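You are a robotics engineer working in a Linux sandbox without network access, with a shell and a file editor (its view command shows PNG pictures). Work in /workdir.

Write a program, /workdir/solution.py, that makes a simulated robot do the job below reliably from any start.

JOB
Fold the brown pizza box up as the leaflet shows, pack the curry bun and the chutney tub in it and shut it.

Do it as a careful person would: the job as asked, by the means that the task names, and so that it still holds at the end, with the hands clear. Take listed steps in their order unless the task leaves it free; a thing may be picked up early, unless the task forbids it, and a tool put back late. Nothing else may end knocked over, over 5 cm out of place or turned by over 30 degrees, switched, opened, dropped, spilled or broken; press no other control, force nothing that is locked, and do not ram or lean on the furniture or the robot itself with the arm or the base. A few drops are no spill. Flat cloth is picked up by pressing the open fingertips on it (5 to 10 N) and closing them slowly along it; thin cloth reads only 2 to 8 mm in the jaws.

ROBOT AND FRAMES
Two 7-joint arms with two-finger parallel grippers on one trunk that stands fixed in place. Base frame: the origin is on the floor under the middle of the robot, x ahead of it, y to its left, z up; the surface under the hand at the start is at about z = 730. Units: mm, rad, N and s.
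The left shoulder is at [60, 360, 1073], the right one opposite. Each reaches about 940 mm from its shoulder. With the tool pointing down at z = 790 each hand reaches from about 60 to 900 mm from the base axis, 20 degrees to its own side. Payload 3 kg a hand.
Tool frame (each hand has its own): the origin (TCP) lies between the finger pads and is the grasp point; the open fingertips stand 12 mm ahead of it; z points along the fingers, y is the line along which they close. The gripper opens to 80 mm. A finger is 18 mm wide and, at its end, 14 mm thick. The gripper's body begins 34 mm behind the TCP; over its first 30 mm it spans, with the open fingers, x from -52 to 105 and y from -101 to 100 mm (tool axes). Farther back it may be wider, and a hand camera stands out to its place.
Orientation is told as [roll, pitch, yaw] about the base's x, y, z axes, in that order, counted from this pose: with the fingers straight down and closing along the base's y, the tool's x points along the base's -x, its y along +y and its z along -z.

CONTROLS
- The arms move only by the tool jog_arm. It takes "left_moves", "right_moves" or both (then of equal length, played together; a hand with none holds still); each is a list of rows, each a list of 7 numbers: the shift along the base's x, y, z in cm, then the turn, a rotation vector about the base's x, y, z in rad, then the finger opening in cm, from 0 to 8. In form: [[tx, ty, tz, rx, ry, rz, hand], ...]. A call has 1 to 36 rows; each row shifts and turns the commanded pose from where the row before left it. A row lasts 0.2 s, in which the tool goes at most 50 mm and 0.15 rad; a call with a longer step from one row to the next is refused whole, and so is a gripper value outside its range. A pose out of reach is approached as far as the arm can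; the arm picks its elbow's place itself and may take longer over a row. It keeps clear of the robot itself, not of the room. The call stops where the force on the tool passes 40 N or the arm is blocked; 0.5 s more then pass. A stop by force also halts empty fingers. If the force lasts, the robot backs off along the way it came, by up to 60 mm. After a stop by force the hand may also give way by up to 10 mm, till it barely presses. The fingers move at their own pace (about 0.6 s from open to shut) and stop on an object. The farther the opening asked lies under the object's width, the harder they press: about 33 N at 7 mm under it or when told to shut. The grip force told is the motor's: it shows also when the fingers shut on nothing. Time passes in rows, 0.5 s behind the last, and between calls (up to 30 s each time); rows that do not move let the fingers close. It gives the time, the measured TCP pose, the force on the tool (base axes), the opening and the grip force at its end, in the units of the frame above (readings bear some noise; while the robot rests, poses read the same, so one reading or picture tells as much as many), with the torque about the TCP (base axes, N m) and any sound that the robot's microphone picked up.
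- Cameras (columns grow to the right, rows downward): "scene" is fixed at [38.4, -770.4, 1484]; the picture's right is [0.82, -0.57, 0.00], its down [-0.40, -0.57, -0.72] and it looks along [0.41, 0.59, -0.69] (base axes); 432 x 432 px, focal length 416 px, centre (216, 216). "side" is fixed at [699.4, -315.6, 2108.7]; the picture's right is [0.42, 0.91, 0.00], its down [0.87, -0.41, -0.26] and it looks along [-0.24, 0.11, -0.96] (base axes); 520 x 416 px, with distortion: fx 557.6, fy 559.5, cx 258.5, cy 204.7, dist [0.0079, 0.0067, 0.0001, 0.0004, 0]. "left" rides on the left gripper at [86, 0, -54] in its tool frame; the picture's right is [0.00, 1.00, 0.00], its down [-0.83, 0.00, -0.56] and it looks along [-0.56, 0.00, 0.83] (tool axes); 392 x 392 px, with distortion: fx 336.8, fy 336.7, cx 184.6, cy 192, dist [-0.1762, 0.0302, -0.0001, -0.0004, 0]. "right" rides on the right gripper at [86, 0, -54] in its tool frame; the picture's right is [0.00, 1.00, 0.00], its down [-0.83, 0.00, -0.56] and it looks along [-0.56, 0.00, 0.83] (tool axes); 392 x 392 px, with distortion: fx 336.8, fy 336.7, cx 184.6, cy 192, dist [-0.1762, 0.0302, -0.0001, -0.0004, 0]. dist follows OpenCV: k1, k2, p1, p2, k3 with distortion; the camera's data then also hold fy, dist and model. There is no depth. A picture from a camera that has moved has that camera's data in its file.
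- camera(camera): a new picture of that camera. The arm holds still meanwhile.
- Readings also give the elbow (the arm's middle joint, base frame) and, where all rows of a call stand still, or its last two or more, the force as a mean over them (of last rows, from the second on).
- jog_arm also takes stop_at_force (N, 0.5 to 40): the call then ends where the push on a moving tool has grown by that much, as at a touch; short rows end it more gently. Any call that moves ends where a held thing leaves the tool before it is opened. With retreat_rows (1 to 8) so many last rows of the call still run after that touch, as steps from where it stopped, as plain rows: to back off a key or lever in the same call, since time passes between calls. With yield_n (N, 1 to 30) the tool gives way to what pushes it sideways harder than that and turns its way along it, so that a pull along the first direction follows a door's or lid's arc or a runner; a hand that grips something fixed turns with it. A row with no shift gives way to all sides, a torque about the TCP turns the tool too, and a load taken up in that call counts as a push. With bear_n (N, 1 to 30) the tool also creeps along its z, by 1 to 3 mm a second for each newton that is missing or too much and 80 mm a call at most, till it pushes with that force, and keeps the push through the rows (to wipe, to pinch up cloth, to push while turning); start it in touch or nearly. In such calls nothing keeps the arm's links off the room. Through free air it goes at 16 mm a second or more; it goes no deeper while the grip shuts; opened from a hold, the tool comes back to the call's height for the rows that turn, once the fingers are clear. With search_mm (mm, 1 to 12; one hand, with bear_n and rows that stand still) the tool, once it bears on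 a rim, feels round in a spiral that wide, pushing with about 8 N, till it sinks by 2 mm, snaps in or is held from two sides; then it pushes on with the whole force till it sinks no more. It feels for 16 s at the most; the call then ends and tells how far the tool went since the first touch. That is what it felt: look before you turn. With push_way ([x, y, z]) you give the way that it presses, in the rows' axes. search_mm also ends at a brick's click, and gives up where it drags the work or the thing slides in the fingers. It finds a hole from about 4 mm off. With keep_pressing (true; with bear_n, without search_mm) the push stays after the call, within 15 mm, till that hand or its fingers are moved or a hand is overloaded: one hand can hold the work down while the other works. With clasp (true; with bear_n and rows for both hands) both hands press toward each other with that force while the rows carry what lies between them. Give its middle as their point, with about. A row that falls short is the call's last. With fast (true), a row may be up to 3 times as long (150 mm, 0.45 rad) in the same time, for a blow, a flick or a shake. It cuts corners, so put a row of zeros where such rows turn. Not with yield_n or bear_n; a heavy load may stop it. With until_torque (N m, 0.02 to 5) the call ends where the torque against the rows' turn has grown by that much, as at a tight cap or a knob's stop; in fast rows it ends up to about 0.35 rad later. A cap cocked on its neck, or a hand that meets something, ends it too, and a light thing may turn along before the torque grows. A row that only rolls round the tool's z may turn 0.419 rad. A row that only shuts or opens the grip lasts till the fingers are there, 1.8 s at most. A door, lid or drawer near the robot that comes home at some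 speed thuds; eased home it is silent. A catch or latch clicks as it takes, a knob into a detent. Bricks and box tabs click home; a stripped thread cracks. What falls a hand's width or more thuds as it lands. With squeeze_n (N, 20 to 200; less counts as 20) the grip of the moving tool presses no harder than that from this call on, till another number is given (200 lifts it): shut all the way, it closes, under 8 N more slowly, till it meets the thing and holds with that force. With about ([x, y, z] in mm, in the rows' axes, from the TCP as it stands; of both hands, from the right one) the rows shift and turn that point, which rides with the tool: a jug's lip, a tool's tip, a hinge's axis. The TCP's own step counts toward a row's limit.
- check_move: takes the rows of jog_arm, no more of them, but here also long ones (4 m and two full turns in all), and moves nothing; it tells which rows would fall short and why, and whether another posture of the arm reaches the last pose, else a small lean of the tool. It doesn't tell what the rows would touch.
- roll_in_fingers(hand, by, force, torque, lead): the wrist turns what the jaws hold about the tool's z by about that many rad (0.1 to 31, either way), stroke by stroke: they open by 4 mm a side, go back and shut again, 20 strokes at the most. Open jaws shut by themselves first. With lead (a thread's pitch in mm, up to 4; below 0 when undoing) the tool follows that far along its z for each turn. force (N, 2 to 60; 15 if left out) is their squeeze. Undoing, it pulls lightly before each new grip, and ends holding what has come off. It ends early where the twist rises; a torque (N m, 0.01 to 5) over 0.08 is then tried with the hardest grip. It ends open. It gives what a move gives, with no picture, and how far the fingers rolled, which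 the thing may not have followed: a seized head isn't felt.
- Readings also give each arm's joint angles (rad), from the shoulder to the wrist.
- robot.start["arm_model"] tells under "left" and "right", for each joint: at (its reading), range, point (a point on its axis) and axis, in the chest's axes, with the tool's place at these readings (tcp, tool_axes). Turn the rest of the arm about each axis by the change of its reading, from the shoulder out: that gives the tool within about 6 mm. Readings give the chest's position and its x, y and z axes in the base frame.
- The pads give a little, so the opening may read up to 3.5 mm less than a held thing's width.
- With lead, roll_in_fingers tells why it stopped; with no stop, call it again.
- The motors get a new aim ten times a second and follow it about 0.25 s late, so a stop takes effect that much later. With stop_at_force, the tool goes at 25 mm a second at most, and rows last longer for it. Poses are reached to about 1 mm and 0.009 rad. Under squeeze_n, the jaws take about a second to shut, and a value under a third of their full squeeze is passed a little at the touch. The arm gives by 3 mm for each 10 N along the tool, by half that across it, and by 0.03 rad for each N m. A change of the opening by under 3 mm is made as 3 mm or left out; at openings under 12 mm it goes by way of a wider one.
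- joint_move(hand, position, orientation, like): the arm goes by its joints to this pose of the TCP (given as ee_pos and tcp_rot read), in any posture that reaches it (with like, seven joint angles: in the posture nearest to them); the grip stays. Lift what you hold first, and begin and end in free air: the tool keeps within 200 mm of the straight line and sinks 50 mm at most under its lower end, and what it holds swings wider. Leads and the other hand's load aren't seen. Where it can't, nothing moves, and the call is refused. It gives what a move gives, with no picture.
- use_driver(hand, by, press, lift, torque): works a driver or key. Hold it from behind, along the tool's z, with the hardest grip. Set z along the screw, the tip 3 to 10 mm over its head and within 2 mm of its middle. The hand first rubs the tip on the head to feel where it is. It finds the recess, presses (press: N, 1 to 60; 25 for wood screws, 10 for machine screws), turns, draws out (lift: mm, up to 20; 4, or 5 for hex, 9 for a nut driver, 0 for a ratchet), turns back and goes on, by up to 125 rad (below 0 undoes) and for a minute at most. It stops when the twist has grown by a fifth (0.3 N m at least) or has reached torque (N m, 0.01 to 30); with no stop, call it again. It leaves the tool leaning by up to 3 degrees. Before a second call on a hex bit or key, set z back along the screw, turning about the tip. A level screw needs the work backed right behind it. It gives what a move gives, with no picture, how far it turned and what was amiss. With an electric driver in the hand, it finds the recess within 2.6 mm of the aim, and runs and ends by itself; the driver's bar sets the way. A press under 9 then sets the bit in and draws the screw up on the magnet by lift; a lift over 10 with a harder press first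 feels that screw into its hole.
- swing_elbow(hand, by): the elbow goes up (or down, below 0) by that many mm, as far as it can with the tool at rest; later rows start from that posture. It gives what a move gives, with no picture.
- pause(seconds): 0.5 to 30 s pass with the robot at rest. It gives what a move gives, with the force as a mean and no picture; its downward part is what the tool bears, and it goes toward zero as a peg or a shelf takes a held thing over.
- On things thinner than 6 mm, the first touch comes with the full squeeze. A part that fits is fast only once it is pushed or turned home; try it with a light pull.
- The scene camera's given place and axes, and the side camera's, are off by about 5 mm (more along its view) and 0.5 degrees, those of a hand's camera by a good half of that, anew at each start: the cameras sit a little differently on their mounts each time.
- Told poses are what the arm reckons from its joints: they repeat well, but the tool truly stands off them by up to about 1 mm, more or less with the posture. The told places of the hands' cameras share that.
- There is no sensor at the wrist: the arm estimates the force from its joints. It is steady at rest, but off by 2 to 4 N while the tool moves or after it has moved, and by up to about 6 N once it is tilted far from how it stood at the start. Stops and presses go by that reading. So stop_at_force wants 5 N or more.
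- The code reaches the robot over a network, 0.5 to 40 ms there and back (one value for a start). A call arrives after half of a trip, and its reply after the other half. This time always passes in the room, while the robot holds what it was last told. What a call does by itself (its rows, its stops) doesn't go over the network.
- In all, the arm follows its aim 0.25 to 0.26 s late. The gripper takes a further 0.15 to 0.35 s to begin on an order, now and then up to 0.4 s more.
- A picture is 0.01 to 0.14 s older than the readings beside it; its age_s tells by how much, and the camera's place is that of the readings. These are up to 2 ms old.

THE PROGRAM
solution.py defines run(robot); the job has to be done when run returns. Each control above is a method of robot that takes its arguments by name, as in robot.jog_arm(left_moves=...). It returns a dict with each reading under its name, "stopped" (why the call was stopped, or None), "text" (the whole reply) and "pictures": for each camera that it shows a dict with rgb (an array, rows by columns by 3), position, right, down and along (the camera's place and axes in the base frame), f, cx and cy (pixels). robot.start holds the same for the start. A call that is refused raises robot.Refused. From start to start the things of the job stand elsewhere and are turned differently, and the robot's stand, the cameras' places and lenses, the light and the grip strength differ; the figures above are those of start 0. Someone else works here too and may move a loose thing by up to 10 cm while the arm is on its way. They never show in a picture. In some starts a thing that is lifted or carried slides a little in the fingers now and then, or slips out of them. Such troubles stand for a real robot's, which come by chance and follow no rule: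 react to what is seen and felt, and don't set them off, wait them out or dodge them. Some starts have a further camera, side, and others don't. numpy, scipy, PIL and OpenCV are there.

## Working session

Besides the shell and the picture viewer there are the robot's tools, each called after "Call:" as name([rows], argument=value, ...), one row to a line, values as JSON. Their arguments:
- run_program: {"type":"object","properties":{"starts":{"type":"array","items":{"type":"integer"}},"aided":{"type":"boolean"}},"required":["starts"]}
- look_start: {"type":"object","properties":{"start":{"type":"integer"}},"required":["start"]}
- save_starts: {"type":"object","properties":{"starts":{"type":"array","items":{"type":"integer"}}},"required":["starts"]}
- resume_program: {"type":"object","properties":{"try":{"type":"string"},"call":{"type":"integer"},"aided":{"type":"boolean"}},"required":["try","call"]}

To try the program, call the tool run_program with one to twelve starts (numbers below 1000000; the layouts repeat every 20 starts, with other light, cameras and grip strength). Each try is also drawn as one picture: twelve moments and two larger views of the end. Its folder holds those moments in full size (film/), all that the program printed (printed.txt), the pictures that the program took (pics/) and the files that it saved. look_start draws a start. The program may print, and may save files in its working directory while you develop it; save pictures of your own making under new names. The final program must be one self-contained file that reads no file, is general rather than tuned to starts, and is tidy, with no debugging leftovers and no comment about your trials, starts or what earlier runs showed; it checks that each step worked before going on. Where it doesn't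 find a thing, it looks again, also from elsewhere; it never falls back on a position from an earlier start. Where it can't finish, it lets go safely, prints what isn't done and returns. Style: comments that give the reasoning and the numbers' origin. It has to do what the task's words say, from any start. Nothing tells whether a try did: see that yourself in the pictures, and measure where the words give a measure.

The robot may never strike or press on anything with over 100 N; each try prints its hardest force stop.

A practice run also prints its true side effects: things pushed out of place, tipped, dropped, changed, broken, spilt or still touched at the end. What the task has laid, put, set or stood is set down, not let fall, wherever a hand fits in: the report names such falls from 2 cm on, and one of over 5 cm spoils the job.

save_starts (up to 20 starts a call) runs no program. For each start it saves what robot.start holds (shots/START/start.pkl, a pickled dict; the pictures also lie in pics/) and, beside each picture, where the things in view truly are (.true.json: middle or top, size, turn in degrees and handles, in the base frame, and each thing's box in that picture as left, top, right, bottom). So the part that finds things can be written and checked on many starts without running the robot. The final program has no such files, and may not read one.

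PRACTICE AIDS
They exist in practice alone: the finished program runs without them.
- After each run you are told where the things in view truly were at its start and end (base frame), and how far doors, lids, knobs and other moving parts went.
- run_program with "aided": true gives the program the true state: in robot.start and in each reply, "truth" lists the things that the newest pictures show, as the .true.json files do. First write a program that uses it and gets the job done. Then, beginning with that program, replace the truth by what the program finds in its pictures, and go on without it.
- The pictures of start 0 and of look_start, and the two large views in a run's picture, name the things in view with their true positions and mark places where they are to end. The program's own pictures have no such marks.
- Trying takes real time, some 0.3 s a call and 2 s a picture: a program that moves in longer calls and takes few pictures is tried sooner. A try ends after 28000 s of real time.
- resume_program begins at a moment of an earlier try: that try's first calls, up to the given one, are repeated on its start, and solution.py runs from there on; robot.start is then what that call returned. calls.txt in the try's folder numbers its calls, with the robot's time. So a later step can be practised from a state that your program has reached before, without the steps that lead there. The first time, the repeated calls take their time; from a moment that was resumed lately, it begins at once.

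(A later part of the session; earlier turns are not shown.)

View /workdir/tmp/a.png

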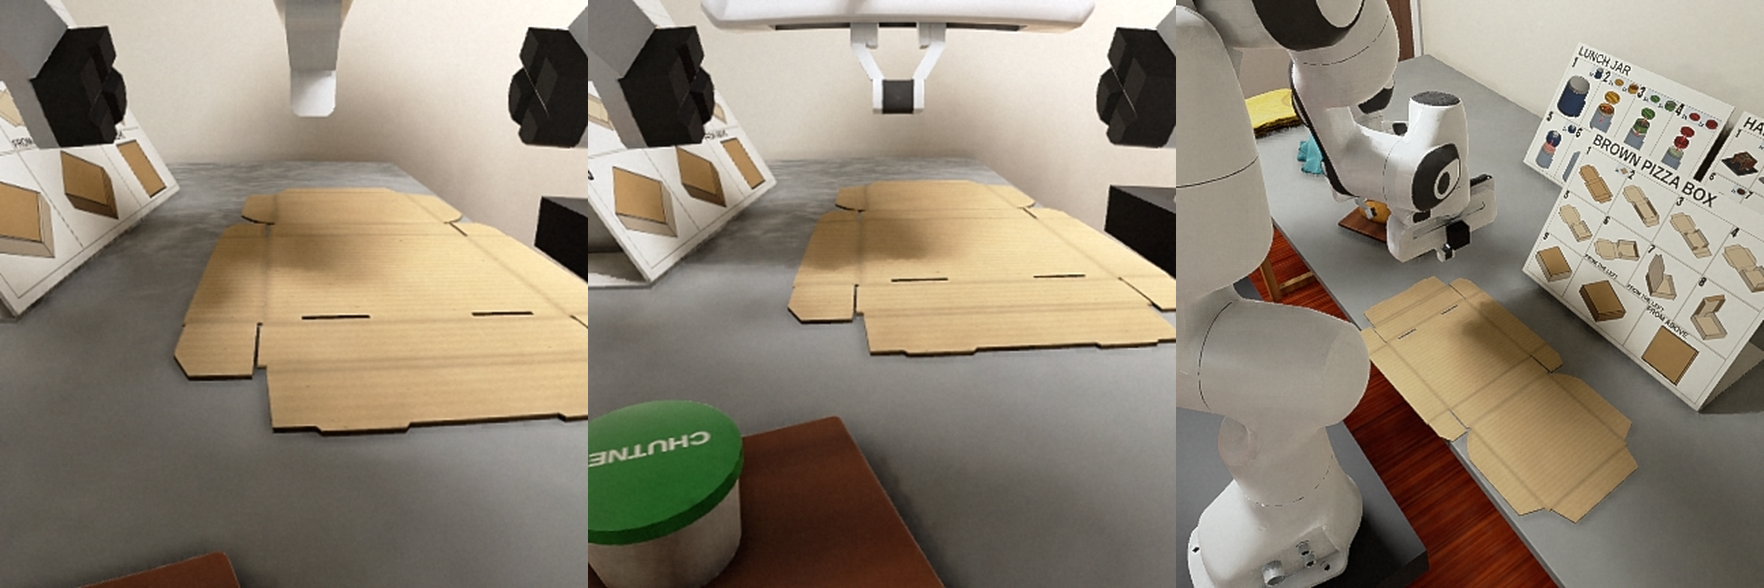

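```bash
cd /workdir; cat > dev/lib1.py <<'E'
import numpy as np, cv2, math, pickle
from scipy.spatial.transform import Rotation as Rot
R0 = np.diag([-1.0, 1.0, -1.0])
def rotv(v): return Rot.from_rotvec(np.asarray(v, float)).as_matrix()
def rz(d): return rotv([0, 0, math.radians(d)])
def rx(d): return rotv([math.radians(d), 0, 0])
def ry(d): return rotv([0, math.radians(d), 0])
def unit(v):
    v = np.asarray(v, float); return v / np.linalg.norm(v)
def tool_R(rpy): return Rot.from_euler('xyz', rpy).as_matrix() @ R0
LOG = open('log.txt', 'w', buffering=1)
def log(*a): print(*a, file=LOG)
np.set_printoptions(precision=1, suppress=True, linewidth=200)
SHORT = {'left side':'Ls','right side':'Rs','left front ear':'Lfe','right front ear':'Rfe','left back ear':'Lbe','right back ear':'Rbe','front wall':'fw','wall top':'wt','inner wall':'iw','back wall':'bw','lid':'lid','left lid wing':'Lw','right lid wing':'Rw','lid flap':'fl'}
class Rig:
    def __init__(s, robot):
        s.r = robot; s.last = robot.start; s.n = 0
        s.cmd = {}; s.grip = {}
        for h in ('left', 'right'):
            s.cmd[h] = s.pose(h); s.grip[h] = min(80, robot.start[h + '_opening'])
        s.O = np.zeros(3); s.B = np.eye(3)
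    def pose(s, h):
        return np.array(s.last[h + '_ee_pos'], float), tool_R(s.last[h + '_tcp_rot'])
    def force(s, h): return s.B.T @ np.array(s.last[h + '_contact_force'])
    def tip(s, h):
        p, R = s.pose(h); return s.B.T @ (p + 12 * R[:, 2] - s.O)
    def truth(s):
        return {t['name']: t for t in s.last.get('truth', [])}
    def frame(s):
        b = s.truth()['brown pizza box']
        s.O = np.array([b['centre'][0], b['centre'][1], 730.3]); s.B = rz(b['yaw'] + 180)
    def show(s, tag, hs=('left', 'right')):
        T = s.truth(); out = f'[{s.n}] {tag}:'
        for h in hs: out += f' {h[0].upper()}{s.tip(h)} F{s.force(h)}'
        b = T.get('brown pizza box')
        if b: out += f" box{s.B.T @ (np.array(b['centre']) - s.O)} {b['yaw']:.0f}/{b['tilt']}"
        out += ' ' + ' '.join(f"{v}={T['brown pizza box ' + k]['now']:.0f}" for k, v in SHORT.items() if 'brown pizza box ' + k in T and abs(T['brown pizza box ' + k]['now']) > 0.6)
        if s.last['stopped']: out += ' STOP ' + s.last['stopped'][:70]
        for k in s.last:
            if 'sound' in k or 'heard' in k or 'short' in k: out += f' {k}={s.last[k]}'
        log(out)
    def cam(s, c):
        s.n += 1
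        r = s.r.camera(camera=c)
        if 'truth' in r: s.last['truth'] = r['truth']
        return r['pictures'][c]
    def rows(s, h, way, step, turn):
        p0, Ra = s.cmd[h]; out = []
        for p, R, g in way:
            rv = Rot.from_matrix(R @ Ra.T).as_rotvec()
            n = int(max(1, math.ceil(np.linalg.norm(p - p0) / step), math.ceil(np.linalg.norm(rv) / turn)))
            out += [[float(v) for v in list((p - p0) / n / 10) + list(rv / n) + [g / 10]]] * n
            p0, Ra = p, R
        return out
    def play(s, rows, **kw):
        n = max(len(r) for r in rows.values())
        for h in rows: rows[h] = rows[h] + [[0.0] * 6 + [rows[h][-1][6]]] * (n - len(rows[h]))
        for i in range(0, n, 36):
            s.n += 1
            s.last = s.r.jog_arm(**{h + '_moves': r[i:i + 36] for h, r in rows.items()}, **kw)
            for h, r in rows.items():
                p, R = s.cmd[h]
                for row in r[i:i + 36]:
                    p = p + 10 * np.array(row[:3]); R = rotv(row[3:6]) @ R; s.grip[h] = row[6] * 10
                s.cmd[h] = (p, R)
                if s.last['stopped']: s.cmd[h] = s.pose(h)
            if s.last['stopped']: break
        return s.last
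    def way(s, h, pts, R=None, grip=None):
        """pts: fingertip middles in the box frame; R in the box frame."""
        g = s.grip[h] if grip is None else grip
        out = []
        for q in pts:
            Rq = R
            if len(q) == 2: q, Rq = q
            Rw = s.cmd[h][1] if Rq is None else s.B @ Rq
            out.append((s.O + s.B @ np.array(q, float) - 12 * Rw[:, 2], Rw, g))
        return out
    def go(s, h, pts, R=None, grip=None, step=40, turn=0.13, **kw):
        return s.play({h: s.rows(h, s.way(h, pts, R, grip), step, turn)}, **kw)
    def by(s, h, d, step=40, grip=None, rest=0, **kw):
        p, R = s.cmd[h]; g = s.grip[h] if grip is None else grip
        return s.play({h: s.rows(h, [(p + s.B @ np.array(d, float), R, g)] * (1 + rest), step, 0.13)}, **kw)
    def ctip(s, h):
        p, R = s.cmd[h]; return s.B.T @ (p + 12 * R[:, 2] - s.O)
E
cat dev/lib1.py > solution.py; cat >> solution.py <<'E'
def run(robot):
    g = Rig(robot); g.frame()
    RR = rz(90) @ R0; RL = rz(-90) @ R0
    g.go('right', [(0,-200,200)], R0); g.cam('right')
    g.go('left', [(0,150,200)], R0); 
    g.go('right', [(0,-100,200)], RR); g.go('left', [(0,150,200)], RL, grip=0); g.cam('left'); g.cam('right')
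    log(list(g.truth()))
    g.go('right', [(0,-60,10)], RR)
    g.by('right', (0,0,-10), step=2, stop_at_force=6); g.show('touch')
    g.by('right', (0,0,-1.5), rest=2); g.show('press')
    for i in range(6):
        g.by('right', (-1,0,0), rest=2); g.show('drag',['right'])
    g.by('right', (-20,0,0), step=2, rest=2); g.show('drag',['right'])
    g.by('right', (0,0,10), rest=2); g.frame(); g.show('up')
    g.go('right', [(0,-60,10)], RR)
    g.by('right', (0,0,-10), step=2, stop_at_force=6); g.show('touch')
    g.by('right', (0,0,-6), step=2, rest=2); g.show('press')
    # far side, finger's back
    g.go('left', [(155,60,100),(155,60,8)], RL); g.show('beside')
    g.by('left', (0,0,-10), step=2, stop_at_force=6); g.show('table')
    g.by('left', (0,0,0.7), rest=2); g.show('hover')
    g.by('left', (-20,0,0), step=1.5, stop_at_force=6); g.show('edge')
    g.by('left', (-1,0,0), rest=2); g.show('preload')
    t = g.ctip('left'); L = 43.4
    def arc(a): return t + np.array([L*(math.cos(math.radians(a))-1), 0, L*math.sin(math.radians(a))])
    a0=0
    for a in (5,10,20,30,45,60):
        g.go('left', [arc(b) for b in np.linspace(a0,a,4)[1:]], step=3); g.show(f'arc{a}'); a0=a
    g.cam('scene')
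    g.by('left', (35,0,0), step=5); g.show('release')
    g.by('left', (0,0,0), rest=30); g.show('later')
E
```

```text
(no output)
```

Call:
run_program(starts=[4], aided=true)

```text
start 4: the program ran to its end; ended at 56 s after 35 calls; force stops 0; side effects: bun box is still touched; picture: runs/004_start4/film.png
truly, at the start (base frame, mm): brown pizza box middle [441.0, -192.0, 731.0], turned 177.0 degrees; curry bun middle [603.0, 105.0, 757.0], turned 141.0 degrees; brown pizza box inside top [441.0, -194.0, 733.0], turned 177.0 degrees; chutney tub middle [672.0, 191.0, 756.0], turned 141.0 degrees; serving board middle [628.0, 136.0, 736.0], turned 141.0 degrees; pizza box leaflet middle [787.0, -308.0, 863.0], turned -98.0 degrees; brown pizza box left back ear middle [543.0, -310.0, 731.0], turned to 0.0 degrees (shut 90.0, open 0.0); brown pizza box left lid wing middle [528.0, -421.0, 731.0], turned to 0.0 degrees (shut 90.0, open 0.0); brown pizza box back wall middle [435.0, -305.0, 731.0], turned to -0.0 degrees (shut 90.0, open 0.0); brown pizza box lid middle [430.0, -413.0, 731.0], turned to 0.0 degrees (shut 90.0, open 0.0); brown pizza box left side middle [549.0, -198.0, 731.0], turned to 0.0 degrees (shut 90.0, open 0.0); brown pizza box inner wall middle [449.0, -30.0, 731.0], turned to 0.0 degrees (shut 90.0, open 0.0); brown pizza box left front ear middle [554.0, -82.0, 731.0], turned to -0.0 degrees (shut 90.0, open 0.0); brown pizza box wall top middle [448.0, -54.0, 731.0], turned to -0.0 degrees (shut 90.0, open 0.0); teal t-shirt middle [571.0, 490.0, 752.0], its own corners (two of the hem, then the upper outer ends) [[521.0, 467.0, 733.0], [576.0, 496.0, 732.0], [604.0, 428.0, 731.0], [528.0, 605.0, 731.0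]], the middle of its top edge [617.0, 525.0, 732.0], 22% lying open; brown pizza box lid flap middle [424.0, -517.0, 731.0], turned to 0.0 degrees (shut 90.0, open 0.0)
truly, at the end (base frame, mm): brown pizza box middle [419.0, -192.0, 731.0], turned 179.0 degrees; curry bun middle [603.0, 105.0, 757.0], turned 141.0 degrees; brown pizza box inside top [419.0, -194.0, 733.0], turned 179.0 degrees; chutney tub middle [672.0, 191.0, 756.0], turned 141.0 degrees; brown pizza box back wall middle [417.0, -305.0, 731.0], turned to 0.0 degrees (shut 90.0, open 0.0); brown pizza box left front ear middle [529.0, -79.0, 732.0], turned to 0.0 degrees (shut 90.0, open 0.0); brown pizza box left side middle [527.0, -194.0, 732.0], turned to 0.2 degrees (shut 90.0, open 0.0); brown pizza box left back ear middle [525.0, -307.0, 732.0], turned to 0.1 degrees (shut 90.0, open 0.0); brown pizza box right back ear middle [309.0, -303.0, 732.0], turned to 0.1 degrees (shut 90.0, open 0.0); brown pizza box right side middle [311.0, -190.0, 732.0], turned to 0.1 degrees (shut 90.0, open 0.0); brown pizza box lid middle [414.0, -413.0, 731.0], turned to -0.0 degrees (shut 90.0, open 0.0); brown pizza box front wall middle [421.0, -79.0, 732.0], turned to 0.0 degrees (shut 90.0, open 0.0); brown pizza box wall top middle [422.0, -54.0, 732.0], turned to -0.0 degrees (shut 90.0, open 0.0); brown pizza box left lid wing middle [513.0, -418.0, 731.0], turned to 0.0 degrees (shut 90.0, open 0.0); brown pizza box inner wall middle [422.0, -30.0, 732.0], turned to -0.0 degrees (shut 90.0, open 0.0); brown pizza box right lid wing middle [316.0, -414.0, 731.0], turned to -0.0 degrees (shut 90.0, open 0.0)
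truly, parts that move: brown pizza box left back ear turns from 90 (shut) to 0 (open) degrees: 0 at the start, 0 to 0.1 on the way, 0.1 at the end; brown pizza box left lid wing turns from 90 (shut) to 0 (open) degrees: 0 at the start, 0 to 0 on the way, 0 at the end; brown pizza box back wall turns from 90 (shut) to 0 (open) degrees: -0 at the start, -0 to 0.1 on the way, 0 at the end; brown pizza box lid turns from 90 (shut) to 0 (open) degrees: 0 at the start, -0.1 to 0 on the way, -0 at the end; brown pizza box left side turns from 90 (shut) to 0 (open) degrees: 0 at the start, 0 to 0.2 on the way, 0.2 at the end; brown pizza box inner wall turns from 90 (shut) to 0 (open) degrees: 0 at the start, 0 to 0 on the way, -0 at the end; brown pizza box left front ear turns from 90 (shut) to 0 (open) degrees: -0 at the start, -0 to -0 on the way, 0 at the end; brown pizza box wall top turns from 90 (shut) to 0 (open) degrees: -0 at the start, -0 to -0 on the way, -0 at the end
```

```bash
cd /workdir; cat $(ls -d runs/* | tail -1)/log.txt
```

```text
['brown pizza box', 'curry bun', 'brown pizza box inside', 'chutney tub', 'brown pizza box inner wall', 'brown pizza box wall top', 'brown pizza box back wall', 'brown pizza box front wall', 'brown pizza box right back ear', 'brown pizza box left back ear', 'brown pizza box left front ear', 'brown pizza box right front ear', 'brown pizza box lid', 'brown pizza box right side', 'brown pizza box left side', 'brown pizza box right lid wing']
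[9] touch: L[ -0.3 150.3 200. ] F[-0.4  0.8  0.6] R[ -0.2 -59.4   3. ] F[ 0.  -0.5  0.9] box[0.  0.  0.7] 177/0  STOP stopped in row 5 (right hand): the force on the tool changed by as muc
[10] press: L[ -0.4 150.3 200. ] F[-0.3  0.9  0.6] R[ -0.2 -59.4   3. ] F[-0.6 -0.8  3.6] box[0.  0.  0.7] 177/0 
[11] drag: R[ -0.2 -59.4   3. ] F[ 1.1 -1.9  5.8] box[0.  0.  0.7] 177/0 
[12] drag: R[ -1.3 -59.3   3.1] F[ 1.8 -0.4  4.8] box[-1.  -0.1  0.7] 177/0 
[13] drag: R[ -2.5 -59.4   2.9] F[ 1.6 -0.2  5.1] box[-2.  -0.1  0.7] 177/0 
[14] drag: R[ -4.  -59.7   3.2] F[ 1.8 -0.8  5.9] box[-3.  -0.2  0.7] 177/0 
[15] drag: R[ -4.1 -59.6   3.2] F[ 2.1 -1.6  6. ] box[-3.  -0.2  0.7] 177/0 
[16] drag: R[ -6.2 -59.2   3.1] F[ 1.7 -0.   4.8] box[-4.  -0.2  0.7] 177/0 
[17] drag: R[-25.2 -59.4   2.9] F[ 1.2 -1.2  6.8] box[-14.    0.3   0.7] 177/0 
[18] up: L[ 14.7 150.1 200. ] F[-0.5  1.   0.7] R[-11.4 -59.9  11. ] F[ 0.  -0.4  0. ] box[0.  0.  0.7] 177/0 
[20] touch: L[ 14.7 150.  199.9] F[-0.3  1.   0.7] R[ -0.1 -60.1   3.1] F[-0.4 -0.   1.3] box[0.  0.  0.7] 177/0  STOP stopped in row 5 (right hand): the force on the tool changed by as muc
[21] press: L[ 14.4 150.2 200.1] F[-0.4  1.   0.6] R[  0.  -60.1   2.8] F[-4.9 -1.9 18.3] box[0.  0.  0.7] 177/0 
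[22] beside: L[153.9  60.5   7.9] F[-0.5 -0.7 -0.1] R[  0.  -60.1   2.8] F[-4.6 -1.8 18.1] box[0.  0.  0.7] 177/0 
[23] table: L[154.5  60.6   0. ] F[-1.7 -0.3  0.8] R[  0.  -60.1   3. ] F[-0.4 -1.1  2. ] box[0.  0.  0.7] 177/0  STOP stopped in row 5 (left hand): the force on the tool changed by as much
[24] hover: L[154.5  60.6   0. ] F[-0.6 -0.7 -0.6] R[  0.  -60.1   3. ] F[-0.5 -0.6  1.5] box[0.  0.  0.7] 177/0 
[25] edge: L[135.3  60.6   0.4] F[ 0.2  0.2 -0.3] R[ -0.1 -60.1   3. ] F[-0.7 -0.3  1.3] box[-5.9 -1.3  0.7] 179/0 
[26] preload: L[134.2  61.1   0.4] F[ 0.2  0.3 -0.4] R[  0.1 -60.1   3. ] F[-0.3 -0.3  1.3] box[-6.9 -1.4  0.7] 179/0 
[27] arc5: L[133.7  60.7   4.1] F[-0.5  0.4 -0.6] R[  0.  -60.1   3. ] F[-0.4 -0.3  1.1] box[-6.9 -1.4  0.7] 179/0 
[28] arc10: L[133.6  61.    7.7] F[-0.4  1.2 -0.7] R[  0.  -60.1   3. ] F[-0.5 -0.3  1.3] box[-6.9 -1.4  0.7] 179/0 
[29] arc20: L[131.7  60.3  15.5] F[-1.   1.1  0. ] R[  0.  -60.1   3. ] F[-0.3 -0.3  1.5] box[-6.9 -1.4  0.7] 179/0 
[30] arc30: L[128.2  60.3  22.4] F[-0.5 -0.  -1. ] R[  0.  -60.1   3. ] F[-0.4 -0.1  1. ] box[-6.9 -1.4  0.7] 179/0 
[31] arc45: L[121.2  60.5  31.4] F[-0.3 -0.  -0.8] R[  0.  -60.1   3. ] F[-0.3 -0.2  0.9] box[-6.9 -1.4  0.7] 179/0 
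[32] arc60: L[111.9  60.6  38.3] F[-0.4  0.3 -1.6] R[  0.  -60.1   3. ] F[-0.4 -0.7  0.9] box[-6.9 -1.4  0.7] 179/0 
[34] release: L[147.3  61.2  38.3] F[-0.7  1.  -0.4] R[  0.  -60.1   3. ] F[-0.6 -0.5  1.4] box[-6.9 -1.4  0.7] 179/0 
[35] later: L[147.4  61.   38.6] F[-0.7  0.8 -0.4] R[  0.  -60.1   3. ] F[-0.5 -0.6  1. ] box[-6.9 -1.4  0.7] 179/0 
```

```bash
cd /workdir; cat dev/lib1.py > solution.py; cat >> solution.py <<'E'
def run(robot):
    g = Rig(robot); g.frame()
    RR = rz(90) @ R0; RL = rz(-90) @ R0
    g.go('right', [(0,-100,200)], RR); g.go('left', [(0,150,200)], RL, grip=0); g.cam('left'); g.cam('right')
    g.go('right', [(0,-100,10)], RR)
    g.go('left', [(155,70,100),(155,70,8)], RL); g.show('beside')
    g.by('right', (0,0,-10), step=2, stop_at_force=6); g.show('touch')
    g.by('right', (0,0,-8), step=2, rest=2); g.show('press')
    L = 43.4
    def trial(R, off, grip, zoff=0):
        u = 129.8 + off
        g.go('left', [(u+8,70,60)], grip=grip)
        g.go('left', [(u+8,70,60)], R, grip=grip)
        g.go('left', [(u+8,70,6+zoff),(u+6,70,0.5+zoff),(u+3,70,0.5+zoff)], step=10); g.show('hover')
        for i in range(10):
            g.by('left', (-1,0,0), rest=2); g.show('in')
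            if g.force('left')[0] > 5: break
        t = g.ctip('left')
        def arc(a): return t + np.array([L*(math.cos(math.radians(a))-1), 0, L*math.sin(math.radians(a))])
        a0=0
        for a in (3,6,10,20,30):
            g.go('left', [arc(b) for b in np.linspace(a0,a,4)[1:]], step=3); g.show(f'arc{a}'); a0=a
        g.by('left', (25,0,0), step=5); g.show('release')
        if g.truth()['brown pizza box left side']['now'] > 3: return True
    if trial(RL, 13, 0): return
    if trial(R0, 9, 0): return
    trial(ry(5) @ RL, -40, 80, 3.5)
E
```

```text
(no output)
```

Call:
run_program(starts=[4], aided=true)

```text
start 4: the program ran to its end; ended at 84 s after 63 calls; force stops 0; side effects: bun box is still touched; bun box back is still touched; picture: runs/005_start4/film.png
truly, at the start (base frame, mm): brown pizza box middle [441.0, -192.0, 731.0], turned 177.0 degrees; curry bun middle [603.0, 105.0, 757.0], turned 141.0 degrees; brown pizza box inside top [441.0, -194.0, 733.0], turned 177.0 degrees; chutney tub middle [672.0, 191.0, 756.0], turned 141.0 degrees; serving board middle [628.0, 136.0, 736.0], turned 141.0 degrees; pizza box leaflet middle [787.0, -308.0, 863.0], turned -98.0 degrees; brown pizza box left back ear middle [543.0, -310.0, 731.0], turned to 0.0 degrees (shut 90.0, open 0.0); brown pizza box left lid wing middle [528.0, -421.0, 731.0], turned to 0.0 degrees (shut 90.0, open 0.0); brown pizza box back wall middle [435.0, -305.0, 731.0], turned to -0.0 degrees (shut 90.0, open 0.0); brown pizza box lid middle [430.0, -413.0, 731.0], turned to 0.0 degrees (shut 90.0, open 0.0); brown pizza box left side middle [549.0, -198.0, 731.0], turned to 0.0 degrees (shut 90.0, open 0.0); brown pizza box inner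 wall middle [449.0, -30.0, 731.0], turned to 0.0 degrees (shut 90.0, open 0.0); brown pizza box left front ear middle [554.0, -82.0, 731.0], turned to -0.0 degrees (shut 90.0, open 0.0); brown pizza box wall top middle [448.0, -54.0, 731.0], turned to -0.0 degrees (shut 90.0, open 0.0); teal t-shirt middle [571.0, 490.0, 752.0], its own corners (two of the hem, then the upper outer ends) [[521.0, 467.0, 733.0], [576.0, 496.0, 732.0], [604.0, 428.0, 731.0], [528.0, 605.0, 731.0]], the middle of its top edge [617.0, 525.0, 732.0], 22% lying open; brown pizza box lid flap middle [424.0, -517.0, 731.0], turned to 0.0 degrees (shut 90.0, open 0.0)
truly, at the end (base frame, mm): brown pizza box middle [437.0, -190.0, 732.0], turned 180.0 degrees; curry bun middle [603.0, 105.0, 757.0], turned 141.0 degrees; brown pizza box inside top [437.0, -191.0, 733.0], turned 180.0 degrees; chutney tub middle [672.0, 191.0, 756.0], turned 141.0 degrees; brown pizza box back wall middle [436.0, -303.0, 731.0], turned to 0.1 degrees (shut 90.0, open 0.0); brown pizza box left front ear middle [546.0, -75.0, 732.0], turned to -0.1 degrees (shut 90.0, open 0.0); brown pizza box left side middle [545.0, -191.0, 732.0], turned to 1.1 degrees (shut 90.0, open 0.0); brown pizza box left back ear middle [544.0, -303.0, 732.0], turned to 0.6 degrees (shut 90.0, open 0.0); brown pizza box right back ear middle [328.0, -302.0, 732.0], turned to 0.8 degrees (shut 90.0, open 0.0); brown pizza box lid middle [435.0, -411.0, 732.0], turned to -0.0 degrees (shut 90.0, open 0.0); brown pizza box front wall middle [438.0, -76.0, 732.0], turned to -0.1 degrees (shut 90.0, open 0.0); brown pizza box wall top middle [438.0, -52.0, 732.0], turned to -0.0 degrees (shut 90.0, open 0.0); brown pizza box right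 side middle [329.0, -189.0, 732.0], turned to 0.2 degrees (shut 90.0, open 0.0); brown pizza box inner wall middle [438.0, -27.0, 732.0], turned to -0.0 degrees (shut 90.0, open 0.0); brown pizza box left lid wing middle [534.0, -415.0, 732.0], turned to 0.0 degrees (shut 90.0, open 0.0); brown pizza box right lid wing middle [337.0, -413.0, 732.0], turned to 0.1 degrees (shut 90.0, open 0.0)
truly, parts that move: brown pizza box left back ear turns from 90 (shut) to 0 (open) degrees: 0 at the start, 0 to 6.9 on the way, 0.6 at the end; brown pizza box left lid wing turns from 90 (shut) to 0 (open) degrees: 0 at the start, 0 to 0 on the way, 0 at the end; brown pizza box back wall turns from 90 (shut) to 0 (open) degrees: -0 at the start, -0 to 7.7 on the way, 0.1 at the end; brown pizza box lid turns from 90 (shut) to 0 (open) degrees: 0 at the start, -0.1 to 0 on the way, -0 at the end; brown pizza box left side turns from 90 (shut) to 0 (open) degrees: 0 at the start, 0 to 5.8 on the way, 1.1 at the end; brown pizza box inner wall turns from 90 (shut) to 0 (open) degrees: 0 at the start, 0 to 0 on the way, -0 at the end; brown pizza box left front ear turns from 90 (shut) to 0 (open) degrees: -0 at the start, -0.1 to -0 on the way, -0.1 at the end; brown pizza box wall top turns from 90 (shut) to 0 (open) degrees: -0 at the start, -0.1 to -0 on the way, -0 at the end
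```

```bash
cd /workdir; cat $(ls -d runs/* | tail -1)/log.txt
```

```text
[6] beside: L[155.5  70.1   7.2] F[-1.  -0.5  0.3] R[  -0.8 -100.4   10. ] F[-0.4  0.5 -0.6] box[0.  0.  0.7] 177/0 
[7] touch: L[155.5  70.1   7.5] F[-1.1 -0.4  0.4] R[  -0.4 -100.2    3.2] F[-0.6 -0.9  1.8] box[0.  0.  0.7] 177/0  STOP stopped in row 5 (right hand): the force on the tool changed by as muc
[8] press: L[155.1  70.2   7.8] F[-1.  -0.3  0.3] R[  -0.3 -100.2    3. ] F[-6.6 -2.5 24. ] box[0.  0.  0.7] 177/0 
[11] hover: L[146.   70.6   0.2] F[-0.4  0.2 -0.4] R[  -0.2 -100.2    3. ] F[-6.5 -2.3 24.3] box[0.  0.  0.7] 177/0 
[12] in: L[144.6  70.9   0.3] F[-0.6 -0.5 -0.2] R[  -0.2 -100.2    3. ] F[-6.2 -2.5 23.5] box[0.  0.  0.7] 177/0 
[13] in: L[144.   69.8   0.7] F[-0.4 -0.  -0.3] R[  -0.2 -100.2    3. ] F[-6.3 -2.3 23.8] box[0.  0.  0.7] 177/0 
[14] in: L[142.8  70.5   0. ] F[-0.7 -0.   0.1] R[  -0.2 -100.2    3. ] F[-6.3 -2.3 23.8] box[0.  0.  0.7] 177/0 
[15] in: L[142.3  70.6   0.3] F[-0.4 -0.  -0.3] R[  -0.2 -100.2    3. ] F[-6.3 -2.3 23.8] box[0.  0.  0.7] 177/0 
[16] in: L[141.7  71.    0.8] F[ 1.9 -0.9 -0.1] R[  -0.1 -100.     3. ] F[-6.2 -2.  23.7] box[0.  0.  1.7] 177/0 
[17] in: L[141.6  71.1   0.6] F[2.9 0.3 0.4] R[  -0.1 -100.     3. ] F[-6.2 -2.  23.8] box[0.  0.  0.7] 177/0 
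[18] in: L[141.4  71.5   0.6] F[4.1 0.  0.5] R[ -0.1 -99.9   3. ] F[-6.1 -1.7 23.8] box[0.  0.  0.7] 177/0 
[19] in: L[141.2  71.6   0.6] F[5.1 0.9 0.4] R[ -0.1 -99.9   3. ] F[-6.2 -1.8 23.8] box[0.  0.  0.7] 177/0 
[20] arc3: L[140.6  72.1   2.6] F[ 5.5  0.6 -0.7] R[  0.  -99.8   3. ] F[-6.2 -1.5 23.8] box[-1.  -0.1  1.7] 178/1 Ls=1
[21] arc6: L[140.3  72.1   5.2] F[ 4.8  0.6 -0.8] R[  0.  -99.7   3. ] F[-6.  -1.6 23.6] box[-1.  -0.1  3.7] 178/1 Ls=2 Lbe=1 Rbe=1 bw=1
[22] arc10: L[140.1  72.2   8.1] F[ 5.   2.1 -1.3] R[  0.  -99.8   3. ] F[-6.3 -1.8 24. ] box[-1.  -0.1  4.7] 178/2 Ls=2 Lbe=2 Rbe=2 bw=2
[23] arc20: L[139.1  72.3  15.7] F[ 7.8  0.8 -1.2] R[ -0.3 -99.4   2.8] F[-6.1 -1.6 23.4] box[-2.  -0.1  7.7] 178/4 Ls=4 Lbe=4 Rbe=4 bw=4
[24] arc30: L[137.2  72.7  23.1] F[10.2  2.2 -2.1] R[ -0.5 -99.2   2.8] F[-7.  -1.4 24.2] box[-2.  -0.1 11.7] 178/6 Ls=6 Lbe=6 Rbe=6 bw=7
[25] release: L[156.8  70.8  22.2] F[-0.7  0.3 -1.2] R[ -0.3 -99.2   2.8] F[-6.  -0.8 24. ] box[-2.   0.9  0.7] 178/0 Ls=1 Lbe=1 Rbe=1
[28] hover: L[141.6  70.3   0.8] F[-1.1  0.5 -1.1] R[  0.1 -99.2   2.8] F[-4.9 -0.9 22.9] box[-1.1  0.9  0.7] 178/0 Ls=1 Lbe=1 Rbe=1
[29] in: L[140.8  70.7   0.9] F[-1.1  0.8 -0.9] R[  0.2 -99.2   2.8] F[-4.8 -1.  23.3] box[-1.1  0.9  0.7] 178/0 Ls=1 Lbe=1 Rbe=1
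[30] in: L[140.5  70.7   0. ] F[-1.4  1.2 -0.5] R[  0.2 -99.3   2.8] F[-4.8 -1.  23.4] box[-1.1  0.9  0.7] 178/0 Ls=1 Lbe=1 Rbe=1
[31] in: L[138.5  70.5   0.6] F[-1.6  0.9 -0.8] R[  0.2 -99.3   2.8] F[-4.7 -0.8 23.4] box[-1.1  0.9  0.7] 178/0 Ls=1 Lbe=1 Rbe=1
[32] in: L[138.5  70.5   0.5] F[-1.6  0.8 -0.7] R[  0.2 -99.3   2.8] F[-4.6 -0.9 23.3] box[-1.1  0.9  0.7] 178/0 Ls=1 Lbe=1 Rbe=1
[33] in: L[136.6  70.2   0.2] F[-0.9  0.7 -1.3] R[  0.4 -99.4   2.9] F[-4.6 -0.8 23.2] box[-1.1  0.9  0.7] 178/0 Ls=1 Lbe=1 Rbe=1
[34] in: L[136.   70.7   0.6] F[-0.7  0.6 -1.6] R[  0.4 -99.4   2.9] F[-4.6 -0.8 23.3] box[-1.1  0.9  0.7] 178/0 Ls=1 Lbe=1 Rbe=1
[35] in: L[136.   70.7   1.2] F[ 1.8 -0.9 -1.7] R[  0.4 -99.4   2.9] F[-4.7 -0.9 23.4] box[-1.1  0.9  1.7] 178/0 Ls=1 Lbe=1 Rbe=1
[36] in: L[136.   70.7   0.9] F[ 2.5  0.7 -1.5] R[  0.4 -99.4   2.9] F[-4.8 -0.9 23.4] box[-1.1  0.9  1.7] 178/0 Ls=1 Lbe=1 Rbe=1
[37] in: L[135.7  70.9   0.9] F[ 4.   0.2 -1.6] R[  0.4 -99.3   2.9] F[-4.7 -0.8 23.5] box[-1.1  0.9  1.7] 178/0 Ls=1 Lbe=1 Rbe=1
[38] in: L[135.   71.6   1.2] F[ 4.5  1.1 -1.5] R[  0.3 -99.1   2.9] F[-4.8  0.  23.2] box[-2.   0.9  1.7] 178/0 Ls=1 Lbe=1 Rbe=1
[39] arc3: L[134.7  71.6   3.2] F[ 4.5  0.5 -2.3] R[  0.3 -99.1   2.9] F[-4.8  0.  23.3] box[-2.   0.9  2.7] 178/1 Ls=1 Lbe=1 Rbe=1 bw=1
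[40] arc6: L[134.9  71.6   5.8] F[ 4.2  1.3 -1.7] R[  0.3 -99.2   2.9] F[-4.8  0.  23.2] box[-2.   0.9  4.7] 178/2 Ls=1 Lbe=2 Rbe=2 bw=2
[41] arc10: L[134.6  71.8   8.8] F[ 5.7  0.8 -1.3] R[  0.3 -99.1   2.9] F[-5.  -0.1 23.1] box[-2.   0.9  5.7] 178/3 Ls=1 Lbe=3 Rbe=3 bw=3
[42] arc20: L[133.4  72.1  16.2] F[ 7.3  1.3 -1.5] R[  0.1 -99.    2.9] F[-5.4 -0.1 23.4] box[-3.   0.8  9.7] 179/5 Ls=3 Lbe=5 Rbe=5 bw=5
[43] arc30: L[131.   73.3  22.8] F[10.1  1.5 -1.3] R[ -0.1 -98.9   2.9] F[-5.9  0.6 23.3] box[-4.   0.8 12.7] 179/7 Ls=4 Lbe=7 Rbe=7 bw=7
[44] release: L[151.2  70.9  22.2] F[-1.4 -0.3  0.6] R[  0.1 -99.    2.9] F[-4.5  0.7 23.1] box[-3.1  1.8  1.7] 179/0 Ls=1 Lbe=1 Rbe=1
[47] hover: L[93.1 70.9  4.3] F[-1.1 -0.7 -0.4] R[  0.4 -99.2   2.9] F[-3.6  0.2 22.6] box[-3.1  1.8  1.7] 179/0 Ls=1 Lbe=1 Rbe=1
[48] in: L[93.2 70.9  4.2] F[-0.4 -0.9  0.6] R[  0.4 -99.2   2.9] F[-3.7  0.3 23. ] box[-3.1  1.8  1.7] 179/0 Ls=1 Lbe=1 Rbe=1
[49] in: L[91.4 70.5  4.7] F[-0.4 -0.5 -0.9] R[  0.4 -99.2   2.9] F[-3.7  0.3 22.9] box[-3.1  1.8  1.7] 179/0 Ls=1 Lbe=1 Rbe=1
[50] in: L[90.5 70.7  4.2] F[ 0.7 -1.   0.1] R[  0.5 -99.2   2.9] F[-3.6  0.3 22.9] box[-3.1  1.8  1.7] 179/0 Ls=1 Lbe=1 Rbe=1
[51] in: L[89.4 71.1  4.6] F[-0.7 -0.4 -0.1] R[  0.5 -99.2   2.9] F[-3.6  0.2 22.9] box[-3.1  1.8  1.7] 179/0 Ls=1 Lbe=1 Rbe=1
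[52] in: L[88.1 70.9  4.5] F[0.6 0.8 0.9] R[  0.5 -99.3   2.9] F[-3.5  0.2 22.9] box[-3.1  1.8  1.7] 179/0 Ls=1 Lbe=1 Rbe=1
[53] in: L[88.  70.8  4.5] F[0.7 0.8 1. ] R[  0.5 -99.3   2.9] F[-3.4  0.1 22.7] box[-3.1  1.8  1.7] 179/0 Ls=1 Lbe=1 Rbe=1
[54] in: L[85.6 71.   4.7] F[-1.2 -0.2 -0.3] R[  0.5 -99.3   2.9] F[-3.4  0.2 22.9] box[-3.1  1.8  1.7] 179/0 Ls=1 Lbe=1 Rbe=1
[55] in: L[85.7 70.9  4.5] F[-1.6 -0.2  1.7] R[  0.5 -99.3   2.9] F[-3.3  0.2 22.7] box[-3.1  1.8  1.7] 179/0 Ls=1 Lbe=1 Rbe=1
[56] in: L[84.9 71.1  4.5] F[ 0.6 -0.8  1.8] R[  0.6 -99.3   2.9] F[-3.3  0.2 22.9] box[-2.1  1.9  1.7] 179/0 Ls=1 Lbe=1 Rbe=1
[57] in: L[84.5 71.   4.6] F[ 2.8 -0.8  0.1] R[  0.6 -99.3   2.9] F[-3.5  0.1 22.9] box[-2.1  1.9  1.7] 179/0 Ls=1 Lbe=1 Rbe=1
[58] arc3: L[84.4 71.   6. ] F[ 3.9 -0.9 -0.4] R[  0.5 -99.3   2.9] F[-3.6  0.2 22.9] box[-3.1  1.8  1.7] 179/1 Ls=1 Lbe=1 Rbe=1 bw=1
[59] arc6: L[84.1 71.4  8.6] F[ 4.1 -0.5 -1. ] R[  0.5 -99.2   2.9] F[-3.5  0.4 22.9] box[-3.1  1.8  3.7] 179/2 Ls=1 Lbe=2 Rbe=2 bw=2
[60] arc10: L[83.9 71.7 11.3] F[ 4.4 -0.6 -1.3] R[  0.5 -99.2   2.9] F[-3.5  0.3 22.7] box[-3.1  1.8  5.7] 179/3 Ls=1 Lbe=2 Rbe=3 bw=3
[61] arc20: L[82.9 72.  18.9] F[ 7.4 -0.7 -1.1] R[  0.4 -98.9   2.9] F[-4.2  0.8 22.8] box[-4.   0.8  9.7] 179/5 Ls=2 Lbe=5 Rbe=5 bw=5
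[62] arc30: L[81.3 72.6 25.7] F[ 8.8 -0.6 -2. ] R[  0.  -98.7   2.5] F[-5.   1.2 22.9] box[-5.1  1.7 12.7] 180/8 Ls=3 Lbe=7 Rbe=7 bw=8
[63] release: L[101.8  71.2  25.8] F[-1.7 -0.1 -0.9] R[  0.2 -98.9   2.5] F[-4.2  0.8 23. ] box[-4.1  1.8  1.7] 180/0 Ls=1 Rbe=1
```

```bash
cd /workdir; cat dev/lib1.py > solution.py; cat >> solution.py <<'E'
def run(robot):
    g = Rig(robot); g.frame()
    RR = rz(90) @ R0; RL = rz(-90) @ R0
    g.go('right', [(0,-100,200)], RR); g.go('left', [(0,150,200)], RL, grip=0); g.cam('left'); g.cam('right')
    g.go('right', [(0,-55,10)], RR)
    g.go('left', [(155,60,100),(155,60,8)], RL); g.show('beside')
    g.by('right', (0,0,-10), step=2, stop_at_force=6); g.show('touch')
    g.by('right', (0,0,-8), step=2, rest=2); g.show('press')
    L = 43.4
    def F(a, pre=4):
        c, s = math.cos(math.radians(a)), math.sin(math.radians(a))
        if a <= 90:
            d = min(6, a/10) - 0.4
            return np.array([86.4 + L*c + 1.5*s - pre*max(0, 1-a/60) + 12, 60, 1.5 + L*s - 1.5*c - d])
        return np.array([86.4 + 37.8*c + 1.5*s + 12, 60, 1.5 + 37.8*s - 1.5*c])
    now = lambda: g.truth()['brown pizza box left side']['now']
    for top in (30, 60, 90, 105, 120, 135, 150):
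        a0 = max(0, now() - 2)
        g.go('left', [F(a0)+[10,0,0], F(a0)], step=4); g.show('contact', ['left'])
        g.go('left', [F(b) for b in np.linspace(a0,top,12)[1:]], step=4); g.show(f'arc{top}', ['left'])
        g.by('left', (0,0,0), rest=3); g.show('held', ['left'])
        if top > 90: g.go('left', [F(b) for b in np.linspace(top,90,6)[1:]], step=6)
        p = g.ctip('left'); p[0] = 150
        g.go('left', [p], step=8); g.show('release', ['left'])
        g.by('left', (0,0,0), rest=20); g.show('later', ['left'])
    g.n += 1; g.last = robot.pause(seconds=30); g.show('30 s')
    g.cam('scene')
E
```

```text
(no output)
```

Call:
run_program(starts=[4], aided=true)

```text
start 4: the program ran to its end; ended at 159 s after 49 calls; force stops 0; side effects: bun box is still touched; picture: runs/006_start4/film.png
truly, at the start (base frame, mm): brown pizza box middle [441.0, -192.0, 731.0], turned 177.0 degrees; curry bun middle [603.0, 105.0, 757.0], turned 141.0 degrees; brown pizza box inside top [441.0, -194.0, 733.0], turned 177.0 degrees; chutney tub middle [672.0, 191.0, 756.0], turned 141.0 degrees; serving board middle [628.0, 136.0, 736.0], turned 141.0 degrees; pizza box leaflet middle [787.0, -308.0, 863.0], turned -98.0 degrees; brown pizza box left back ear middle [543.0, -310.0, 731.0], turned to 0.0 degrees (shut 90.0, open 0.0); brown pizza box left lid wing middle [528.0, -421.0, 731.0], turned to 0.0 degrees (shut 90.0, open 0.0); brown pizza box back wall middle [435.0, -305.0, 731.0], turned to -0.0 degrees (shut 90.0, open 0.0); brown pizza box lid middle [430.0, -413.0, 731.0], turned to 0.0 degrees (shut 90.0, open 0.0); brown pizza box left side middle [549.0, -198.0, 731.0], turned to 0.0 degrees (shut 90.0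, open 0.0); brown pizza box inner wall middle [449.0, -30.0, 731.0], turned to 0.0 degrees (shut 90.0, open 0.0); brown pizza box left front ear middle [554.0, -82.0, 731.0], turned to -0.0 degrees (shut 90.0, open 0.0); brown pizza box wall top middle [448.0, -54.0, 731.0], turned to -0.0 degrees (shut 90.0, open 0.0); teal t-shirt middle [571.0, 490.0, 752.0], its own corners (two of the hem, then the upper outer ends) [[521.0, 467.0, 733.0], [576.0, 496.0, 732.0], [604.0, 428.0, 731.0], [528.0, 605.0, 731.0]], the middle of its top edge [617.0, 525.0, 732.0], 22% lying open; brown pizza box lid flap middle [424.0, -517.0, 731.0], turned to 0.0 degrees (shut 90.0, open 0.0)
truly, at the end (base frame, mm): brown pizza box middle [441.0, -191.0, 731.0], turned 178.0 degrees; curry bun middle [603.0, 105.0, 757.0], turned 141.0 degrees; brown pizza box inside top [441.0, -193.0, 733.0], turned 178.0 degrees; chutney tub middle [672.0, 191.0, 756.0], turned 141.0 degrees; brown pizza box back wall middle [436.0, -304.0, 731.0], turned to 0.1 degrees (shut 90.0, open 0.0); brown pizza box left side middle [549.0, -195.0, 732.0], turned to 0.1 degrees (shut 90.0, open 0.0); brown pizza box left front ear middle [553.0, -80.0, 732.0], turned to -0.0 degrees (shut 90.0, open 0.0); brown pizza box right side middle [333.0, -187.0, 732.0], turned to 0.2 degrees (shut 90.0, open 0.0); brown pizza box left back ear middle [544.0, -308.0, 732.0], turned to 0.2 degrees (shut 90.0, open 0.0); brown pizza box right back ear middle [329.0, -300.0, 732.0], turned to 0.2 degrees (shut 90.0, open 0.0); brown pizza box lid middle [432.0, -412.0, 732.0], turned to -0.1 degrees (shut 90.0, open 0.0); brown pizza box front wall middle [445.0, -78.0, 731.0], turned to -0.0 degrees (shut 90.0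, open 0.0); brown pizza box wall top middle [446.0, -53.0, 732.0], turned to -0.0 degrees (shut 90.0, open 0.0); brown pizza box inner wall middle [447.0, -29.0, 732.0], turned to -0.0 degrees (shut 90.0, open 0.0); brown pizza box left lid wing middle [531.0, -419.0, 732.0], turned to -0.0 degrees (shut 90.0, open 0.0); brown pizza box right lid wing middle [334.0, -411.0, 732.0], turned to -0.0 degrees (shut 90.0, open 0.0)
truly, parts that move: brown pizza box left back ear turns from 90 (shut) to 0 (open) degrees: 0 at the start, 0 to 0.2 on the way, 0.2 at the end; brown pizza box left lid wing turns from 90 (shut) to 0 (open) degrees: 0 at the start, 0 to 0 on the way, -0 at the end; brown pizza box back wall turns from 90 (shut) to 0 (open) degrees: -0 at the start, -0 to 0.2 on the way, 0.1 at the end; brown pizza box lid turns from 90 (shut) to 0 (open) degrees: 0 at the start, -0.1 to 0 on the way, -0.1 at the end; brown pizza box left side turns from 90 (shut) to 0 (open) degrees: 0 at the start, 0 to 1.6 on the way, 0.1 at the end; brown pizza box inner wall turns from 90 (shut) to 0 (open) degrees: 0 at the start, 0 to 0 on the way, -0 at the end; brown pizza box left front ear turns from 90 (shut) to 0 (open) degrees: -0 at the start, -0 to -0 on the way, -0 at the end; brown pizza box wall top turns from 90 (shut) to 0 (open) degrees: -0 at the start, -0 to -0 on the way, -0 at the end
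```

```bash
cd /workdir; cat $(ls -d runs/* | tail -1)/log.txt
```

```text
[6] beside: L[155.8  60.3   8.2] F[-1.8 -0.6  0.2] R[ -0.2 -55.    9.7] F[-0.7 -0.7  0.2] box[0.  0.  0.7] 177/0 
[7] touch: L[155.5  60.7   7.9] F[-1.8 -0.1 -0.1] R[  0.3 -54.7   3.2] F[-0.8 -0.4  1. ] box[0.  0.  0.7] 177/0  STOP stopped in row 5 (right hand): the force on the tool changed by as muc
[8] press: L[155.3  60.8   8.1] F[-1.6 -0.3 -0.2] R[  0.3 -54.7   3. ] F[-6.3 -2.7 22.5] box[0.  0.  0.7] 177/0 
[9] contact: L[141.2  60.7   1.9] F[ 6.1 -0.5 -1. ] box[0.  0.  0.7] 177/0 Ls=2
[10] arc30: L[135.   60.6  19.6] F[ 0.2 -0.6 -0.3] box[-1.  -0.1  0.7] 178/0 
[11] held: L[134.7  60.6  19.9] F[ 0.3 -0.5 -0.2] box[-1.  -0.1  0.7] 178/0 
[12] release: L[150.   60.7  19.7] F[-1.5 -0.6  0.2] box[-1.  -0.1  0.7] 178/0 
[13] later: L[149.9  60.7  19.7] F[-1.5 -0.5  0.3] box[-1.  -0.1  0.7] 178/0 
[14] contact: L[140.9  60.5   1.8] F[ 5.5 -0.8 -0.7] box[-1.  -0.1  0.7] 178/0 Ls=1
[15] arc60: L[121.9  60.1  33.1] F[-0.9 -0.3 -0.8] box[-1.1  0.9  0.7] 178/0 
[16] held: L[121.9  60.2  32.9] F[-1.  -0.2 -0.8] box[-1.1  0.9  0.7] 178/0 
[17] release: L[150.4  60.4  32.8] F[-1.7 -0.5 -0.6] box[-1.1  0.9  0.7] 178/0 
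[18] later: L[150.1  60.4  33.2] F[-1.4 -0.3 -0.6] box[-1.1  0.9  0.7] 178/0 
[19] contact: L[140.6  60.3   1.9] F[ 4.2 -1.5 -1.1] box[-1.1  0.9  0.7] 178/0 Ls=1
[20] arc90: L[100.8  60.2  39.9] F[-0.1  0.6 -1.4] box[-1.1  0.9  0.7] 178/0 
[21] held: L[100.8  60.3  39.6] F[-0.1  0.5 -1.4] box[-1.1  0.9  0.7] 178/0 
[22] release: L[150.2  60.2  39.2] F[-1.1  0.4 -0.6] box[-1.1  0.9  0.7] 178/0 
[23] later: L[150.2  60.1  39.5] F[-1.1  0.3 -0.6] box[-1.1  0.9  0.7] 178/0 
[24] contact: L[140.9  60.4   1.2] F[ 5.2 -1.  -1.1] box[-1.1  0.9  0.7] 178/0 Ls=1
[25] arc105: L[90.3 60.2 39. ] F[-0.9 -0.2 -1.1] box[-1.1  0.9  0.7] 178/0 
[26] held: L[90.5 60.4 38.9] F[-0.8 -0.1 -1.3] box[-1.1  0.9  0.7] 178/0 
[28] release: L[150.4  60.2  39.6] F[-0.9 -0.   0.9] box[-1.1  0.9  0.7] 178/0 
[29] later: L[150.3  60.   39.8] F[-0.9 -0.   1. ] box[-1.1  0.9  0.7] 178/0 
[30] contact: L[140.7  60.1   1.3] F[ 2.5 -0.1 -1.5] box[-1.1  0.9  0.7] 178/0 Ls=1
[31] arc120: L[81.2 60.2 35.6] F[0.1 0.2 0. ] box[-1.1  0.9  0.7] 178/0 
[32] held: L[81.4 60.2 35.7] F[-0.1 -0.  -0.1] box[-1.1  0.9  0.7] 178/0 
[34] release: L[150.3  60.   40.4] F[-2.4 -0.6  0.1] box[-1.1  0.9  0.7] 178/0 
[35] later: L[150.3  60.   40.3] F[-2.6 -0.3 -0.1] box[-1.1  0.9  0.7] 178/0 
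[36] contact: L[141.   60.    1.8] F[ 3.6 -0.1 -1.5] box[-1.1  0.9  0.7] 178/0 Ls=1
[37] arc135: L[73.7 59.2 30.9] F[-1.2  0.  -1.5] box[-1.1  0.9  0.7] 178/0 
[38] held: L[73.5 59.2 30.7] F[-1.3  0.  -1.8] box[-1.1  0.9  0.7] 178/0 
[40] release: L[150.1  59.2  40.2] F[-0.2 -0.2 -0.8] box[-1.1  0.9  0.7] 178/0 
[41] later: L[150.7  59.   40.8] F[-0.8  0.2 -1.1] box[-1.1  0.9  0.7] 178/0 
[42] contact: L[140.8  58.9   1.8] F[ 4.5 -0.1 -0.8] box[-1.1  0.9  0.7] 178/0 Ls=1
[43] arc150: L[67.6 58.9 23.3] F[-0.8  0.1  0.2] box[-1.1  0.9  0.7] 178/0 
[44] held: L[67.7 58.8 23.5] F[-0.9  0.1  0.3] box[-1.1  0.9  0.7] 178/0 
[46] release: L[150.6  58.7  41. ] F[-0.6 -0.   0.7] box[-0.1  1.   0.7] 178/0 
[47] later: L[150.7  58.7  41.2] F[-0.8  0.1  0.6] box[-0.1  1.   0.7] 178/0 
[48] 30 s: L[150.7  58.7  41.2] F[-0.7 -0.   0.4] R[  0.9 -53.7   2.8] F[-2.3  0.5 21.2] box[-0.1  1.   0.7] 178/0 
```

```bash
cd /workdir; cat dev/lib1.py > solution.py; cat >> solution.py <<'E'
def run(robot):
    g = Rig(robot); g.frame()
    RR = rz(90) @ R0; RL = rz(-90) @ R0
    g.go('right', [(0,-100,200)], RR); g.go('left', [(0,150,200)], RL, grip=0); g.cam('left'); g.cam('right')
    g.go('right', [(0,-55,10)], RR)
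    g.go('left', [(155,60,100),(155,60,8)], RL); g.show('beside')
    g.by('right', (0,0,-10), step=2, stop_at_force=6); g.show('touch')
    g.by('right', (0,0,-8), step=2, rest=2); g.show('press')
    L = 43.4
    def F(a, pre=5):
        c, s = math.cos(math.radians(a)), math.sin(math.radians(a))
        if a <= 90:
            d = min(6, 1+a/12)
            return np.array([86.4 + L*c + 1.5*s - pre*max(0, 1-a/80) + 12, 60, 1.5 + L*s - 1.5*c - d])
        return np.array([86.4 + 37.8*c + 1.5*s + 12, 60, 1.5 + 37.8*s - 1.5*c])
    now = lambda: g.truth()['brown pizza box left side']['now']
    for top in (30, 60, 90, 105, 120, 135, 150):
        a0 = max(0, now() - 2)
        g.go('left', [F(a0)+[10,0,0], F(a0)+[10,0,0], F(a0)], step=3); g.show('contact', ['left'])
        if top == 30:
            for a in (3,6,10,15,20,25): g.go('left', [F(a)], step=2); g.show(f'arc{a}', ['left'])
            a0 = 25
        g.go('left', [F(b) for b in np.linspace(a0,top,12)[1:]], step=3); g.show(f'arc{top}', ['left'])
        if now() < 10: return
        if top > 90: g.go('left', [F(b) for b in np.linspace(top,90,6)[1:]], step=6)
        p = g.ctip('left'); p[0] = 150
        g.go('left', [p], step=8); g.show('release', ['left'])
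        g.by('left', (0,0,0), rest=20); g.show('later', ['left'])
    g.n += 1; g.last = robot.pause(seconds=30); g.show('30 s')
    g.cam('scene')
E
```

```text
(no output)
```

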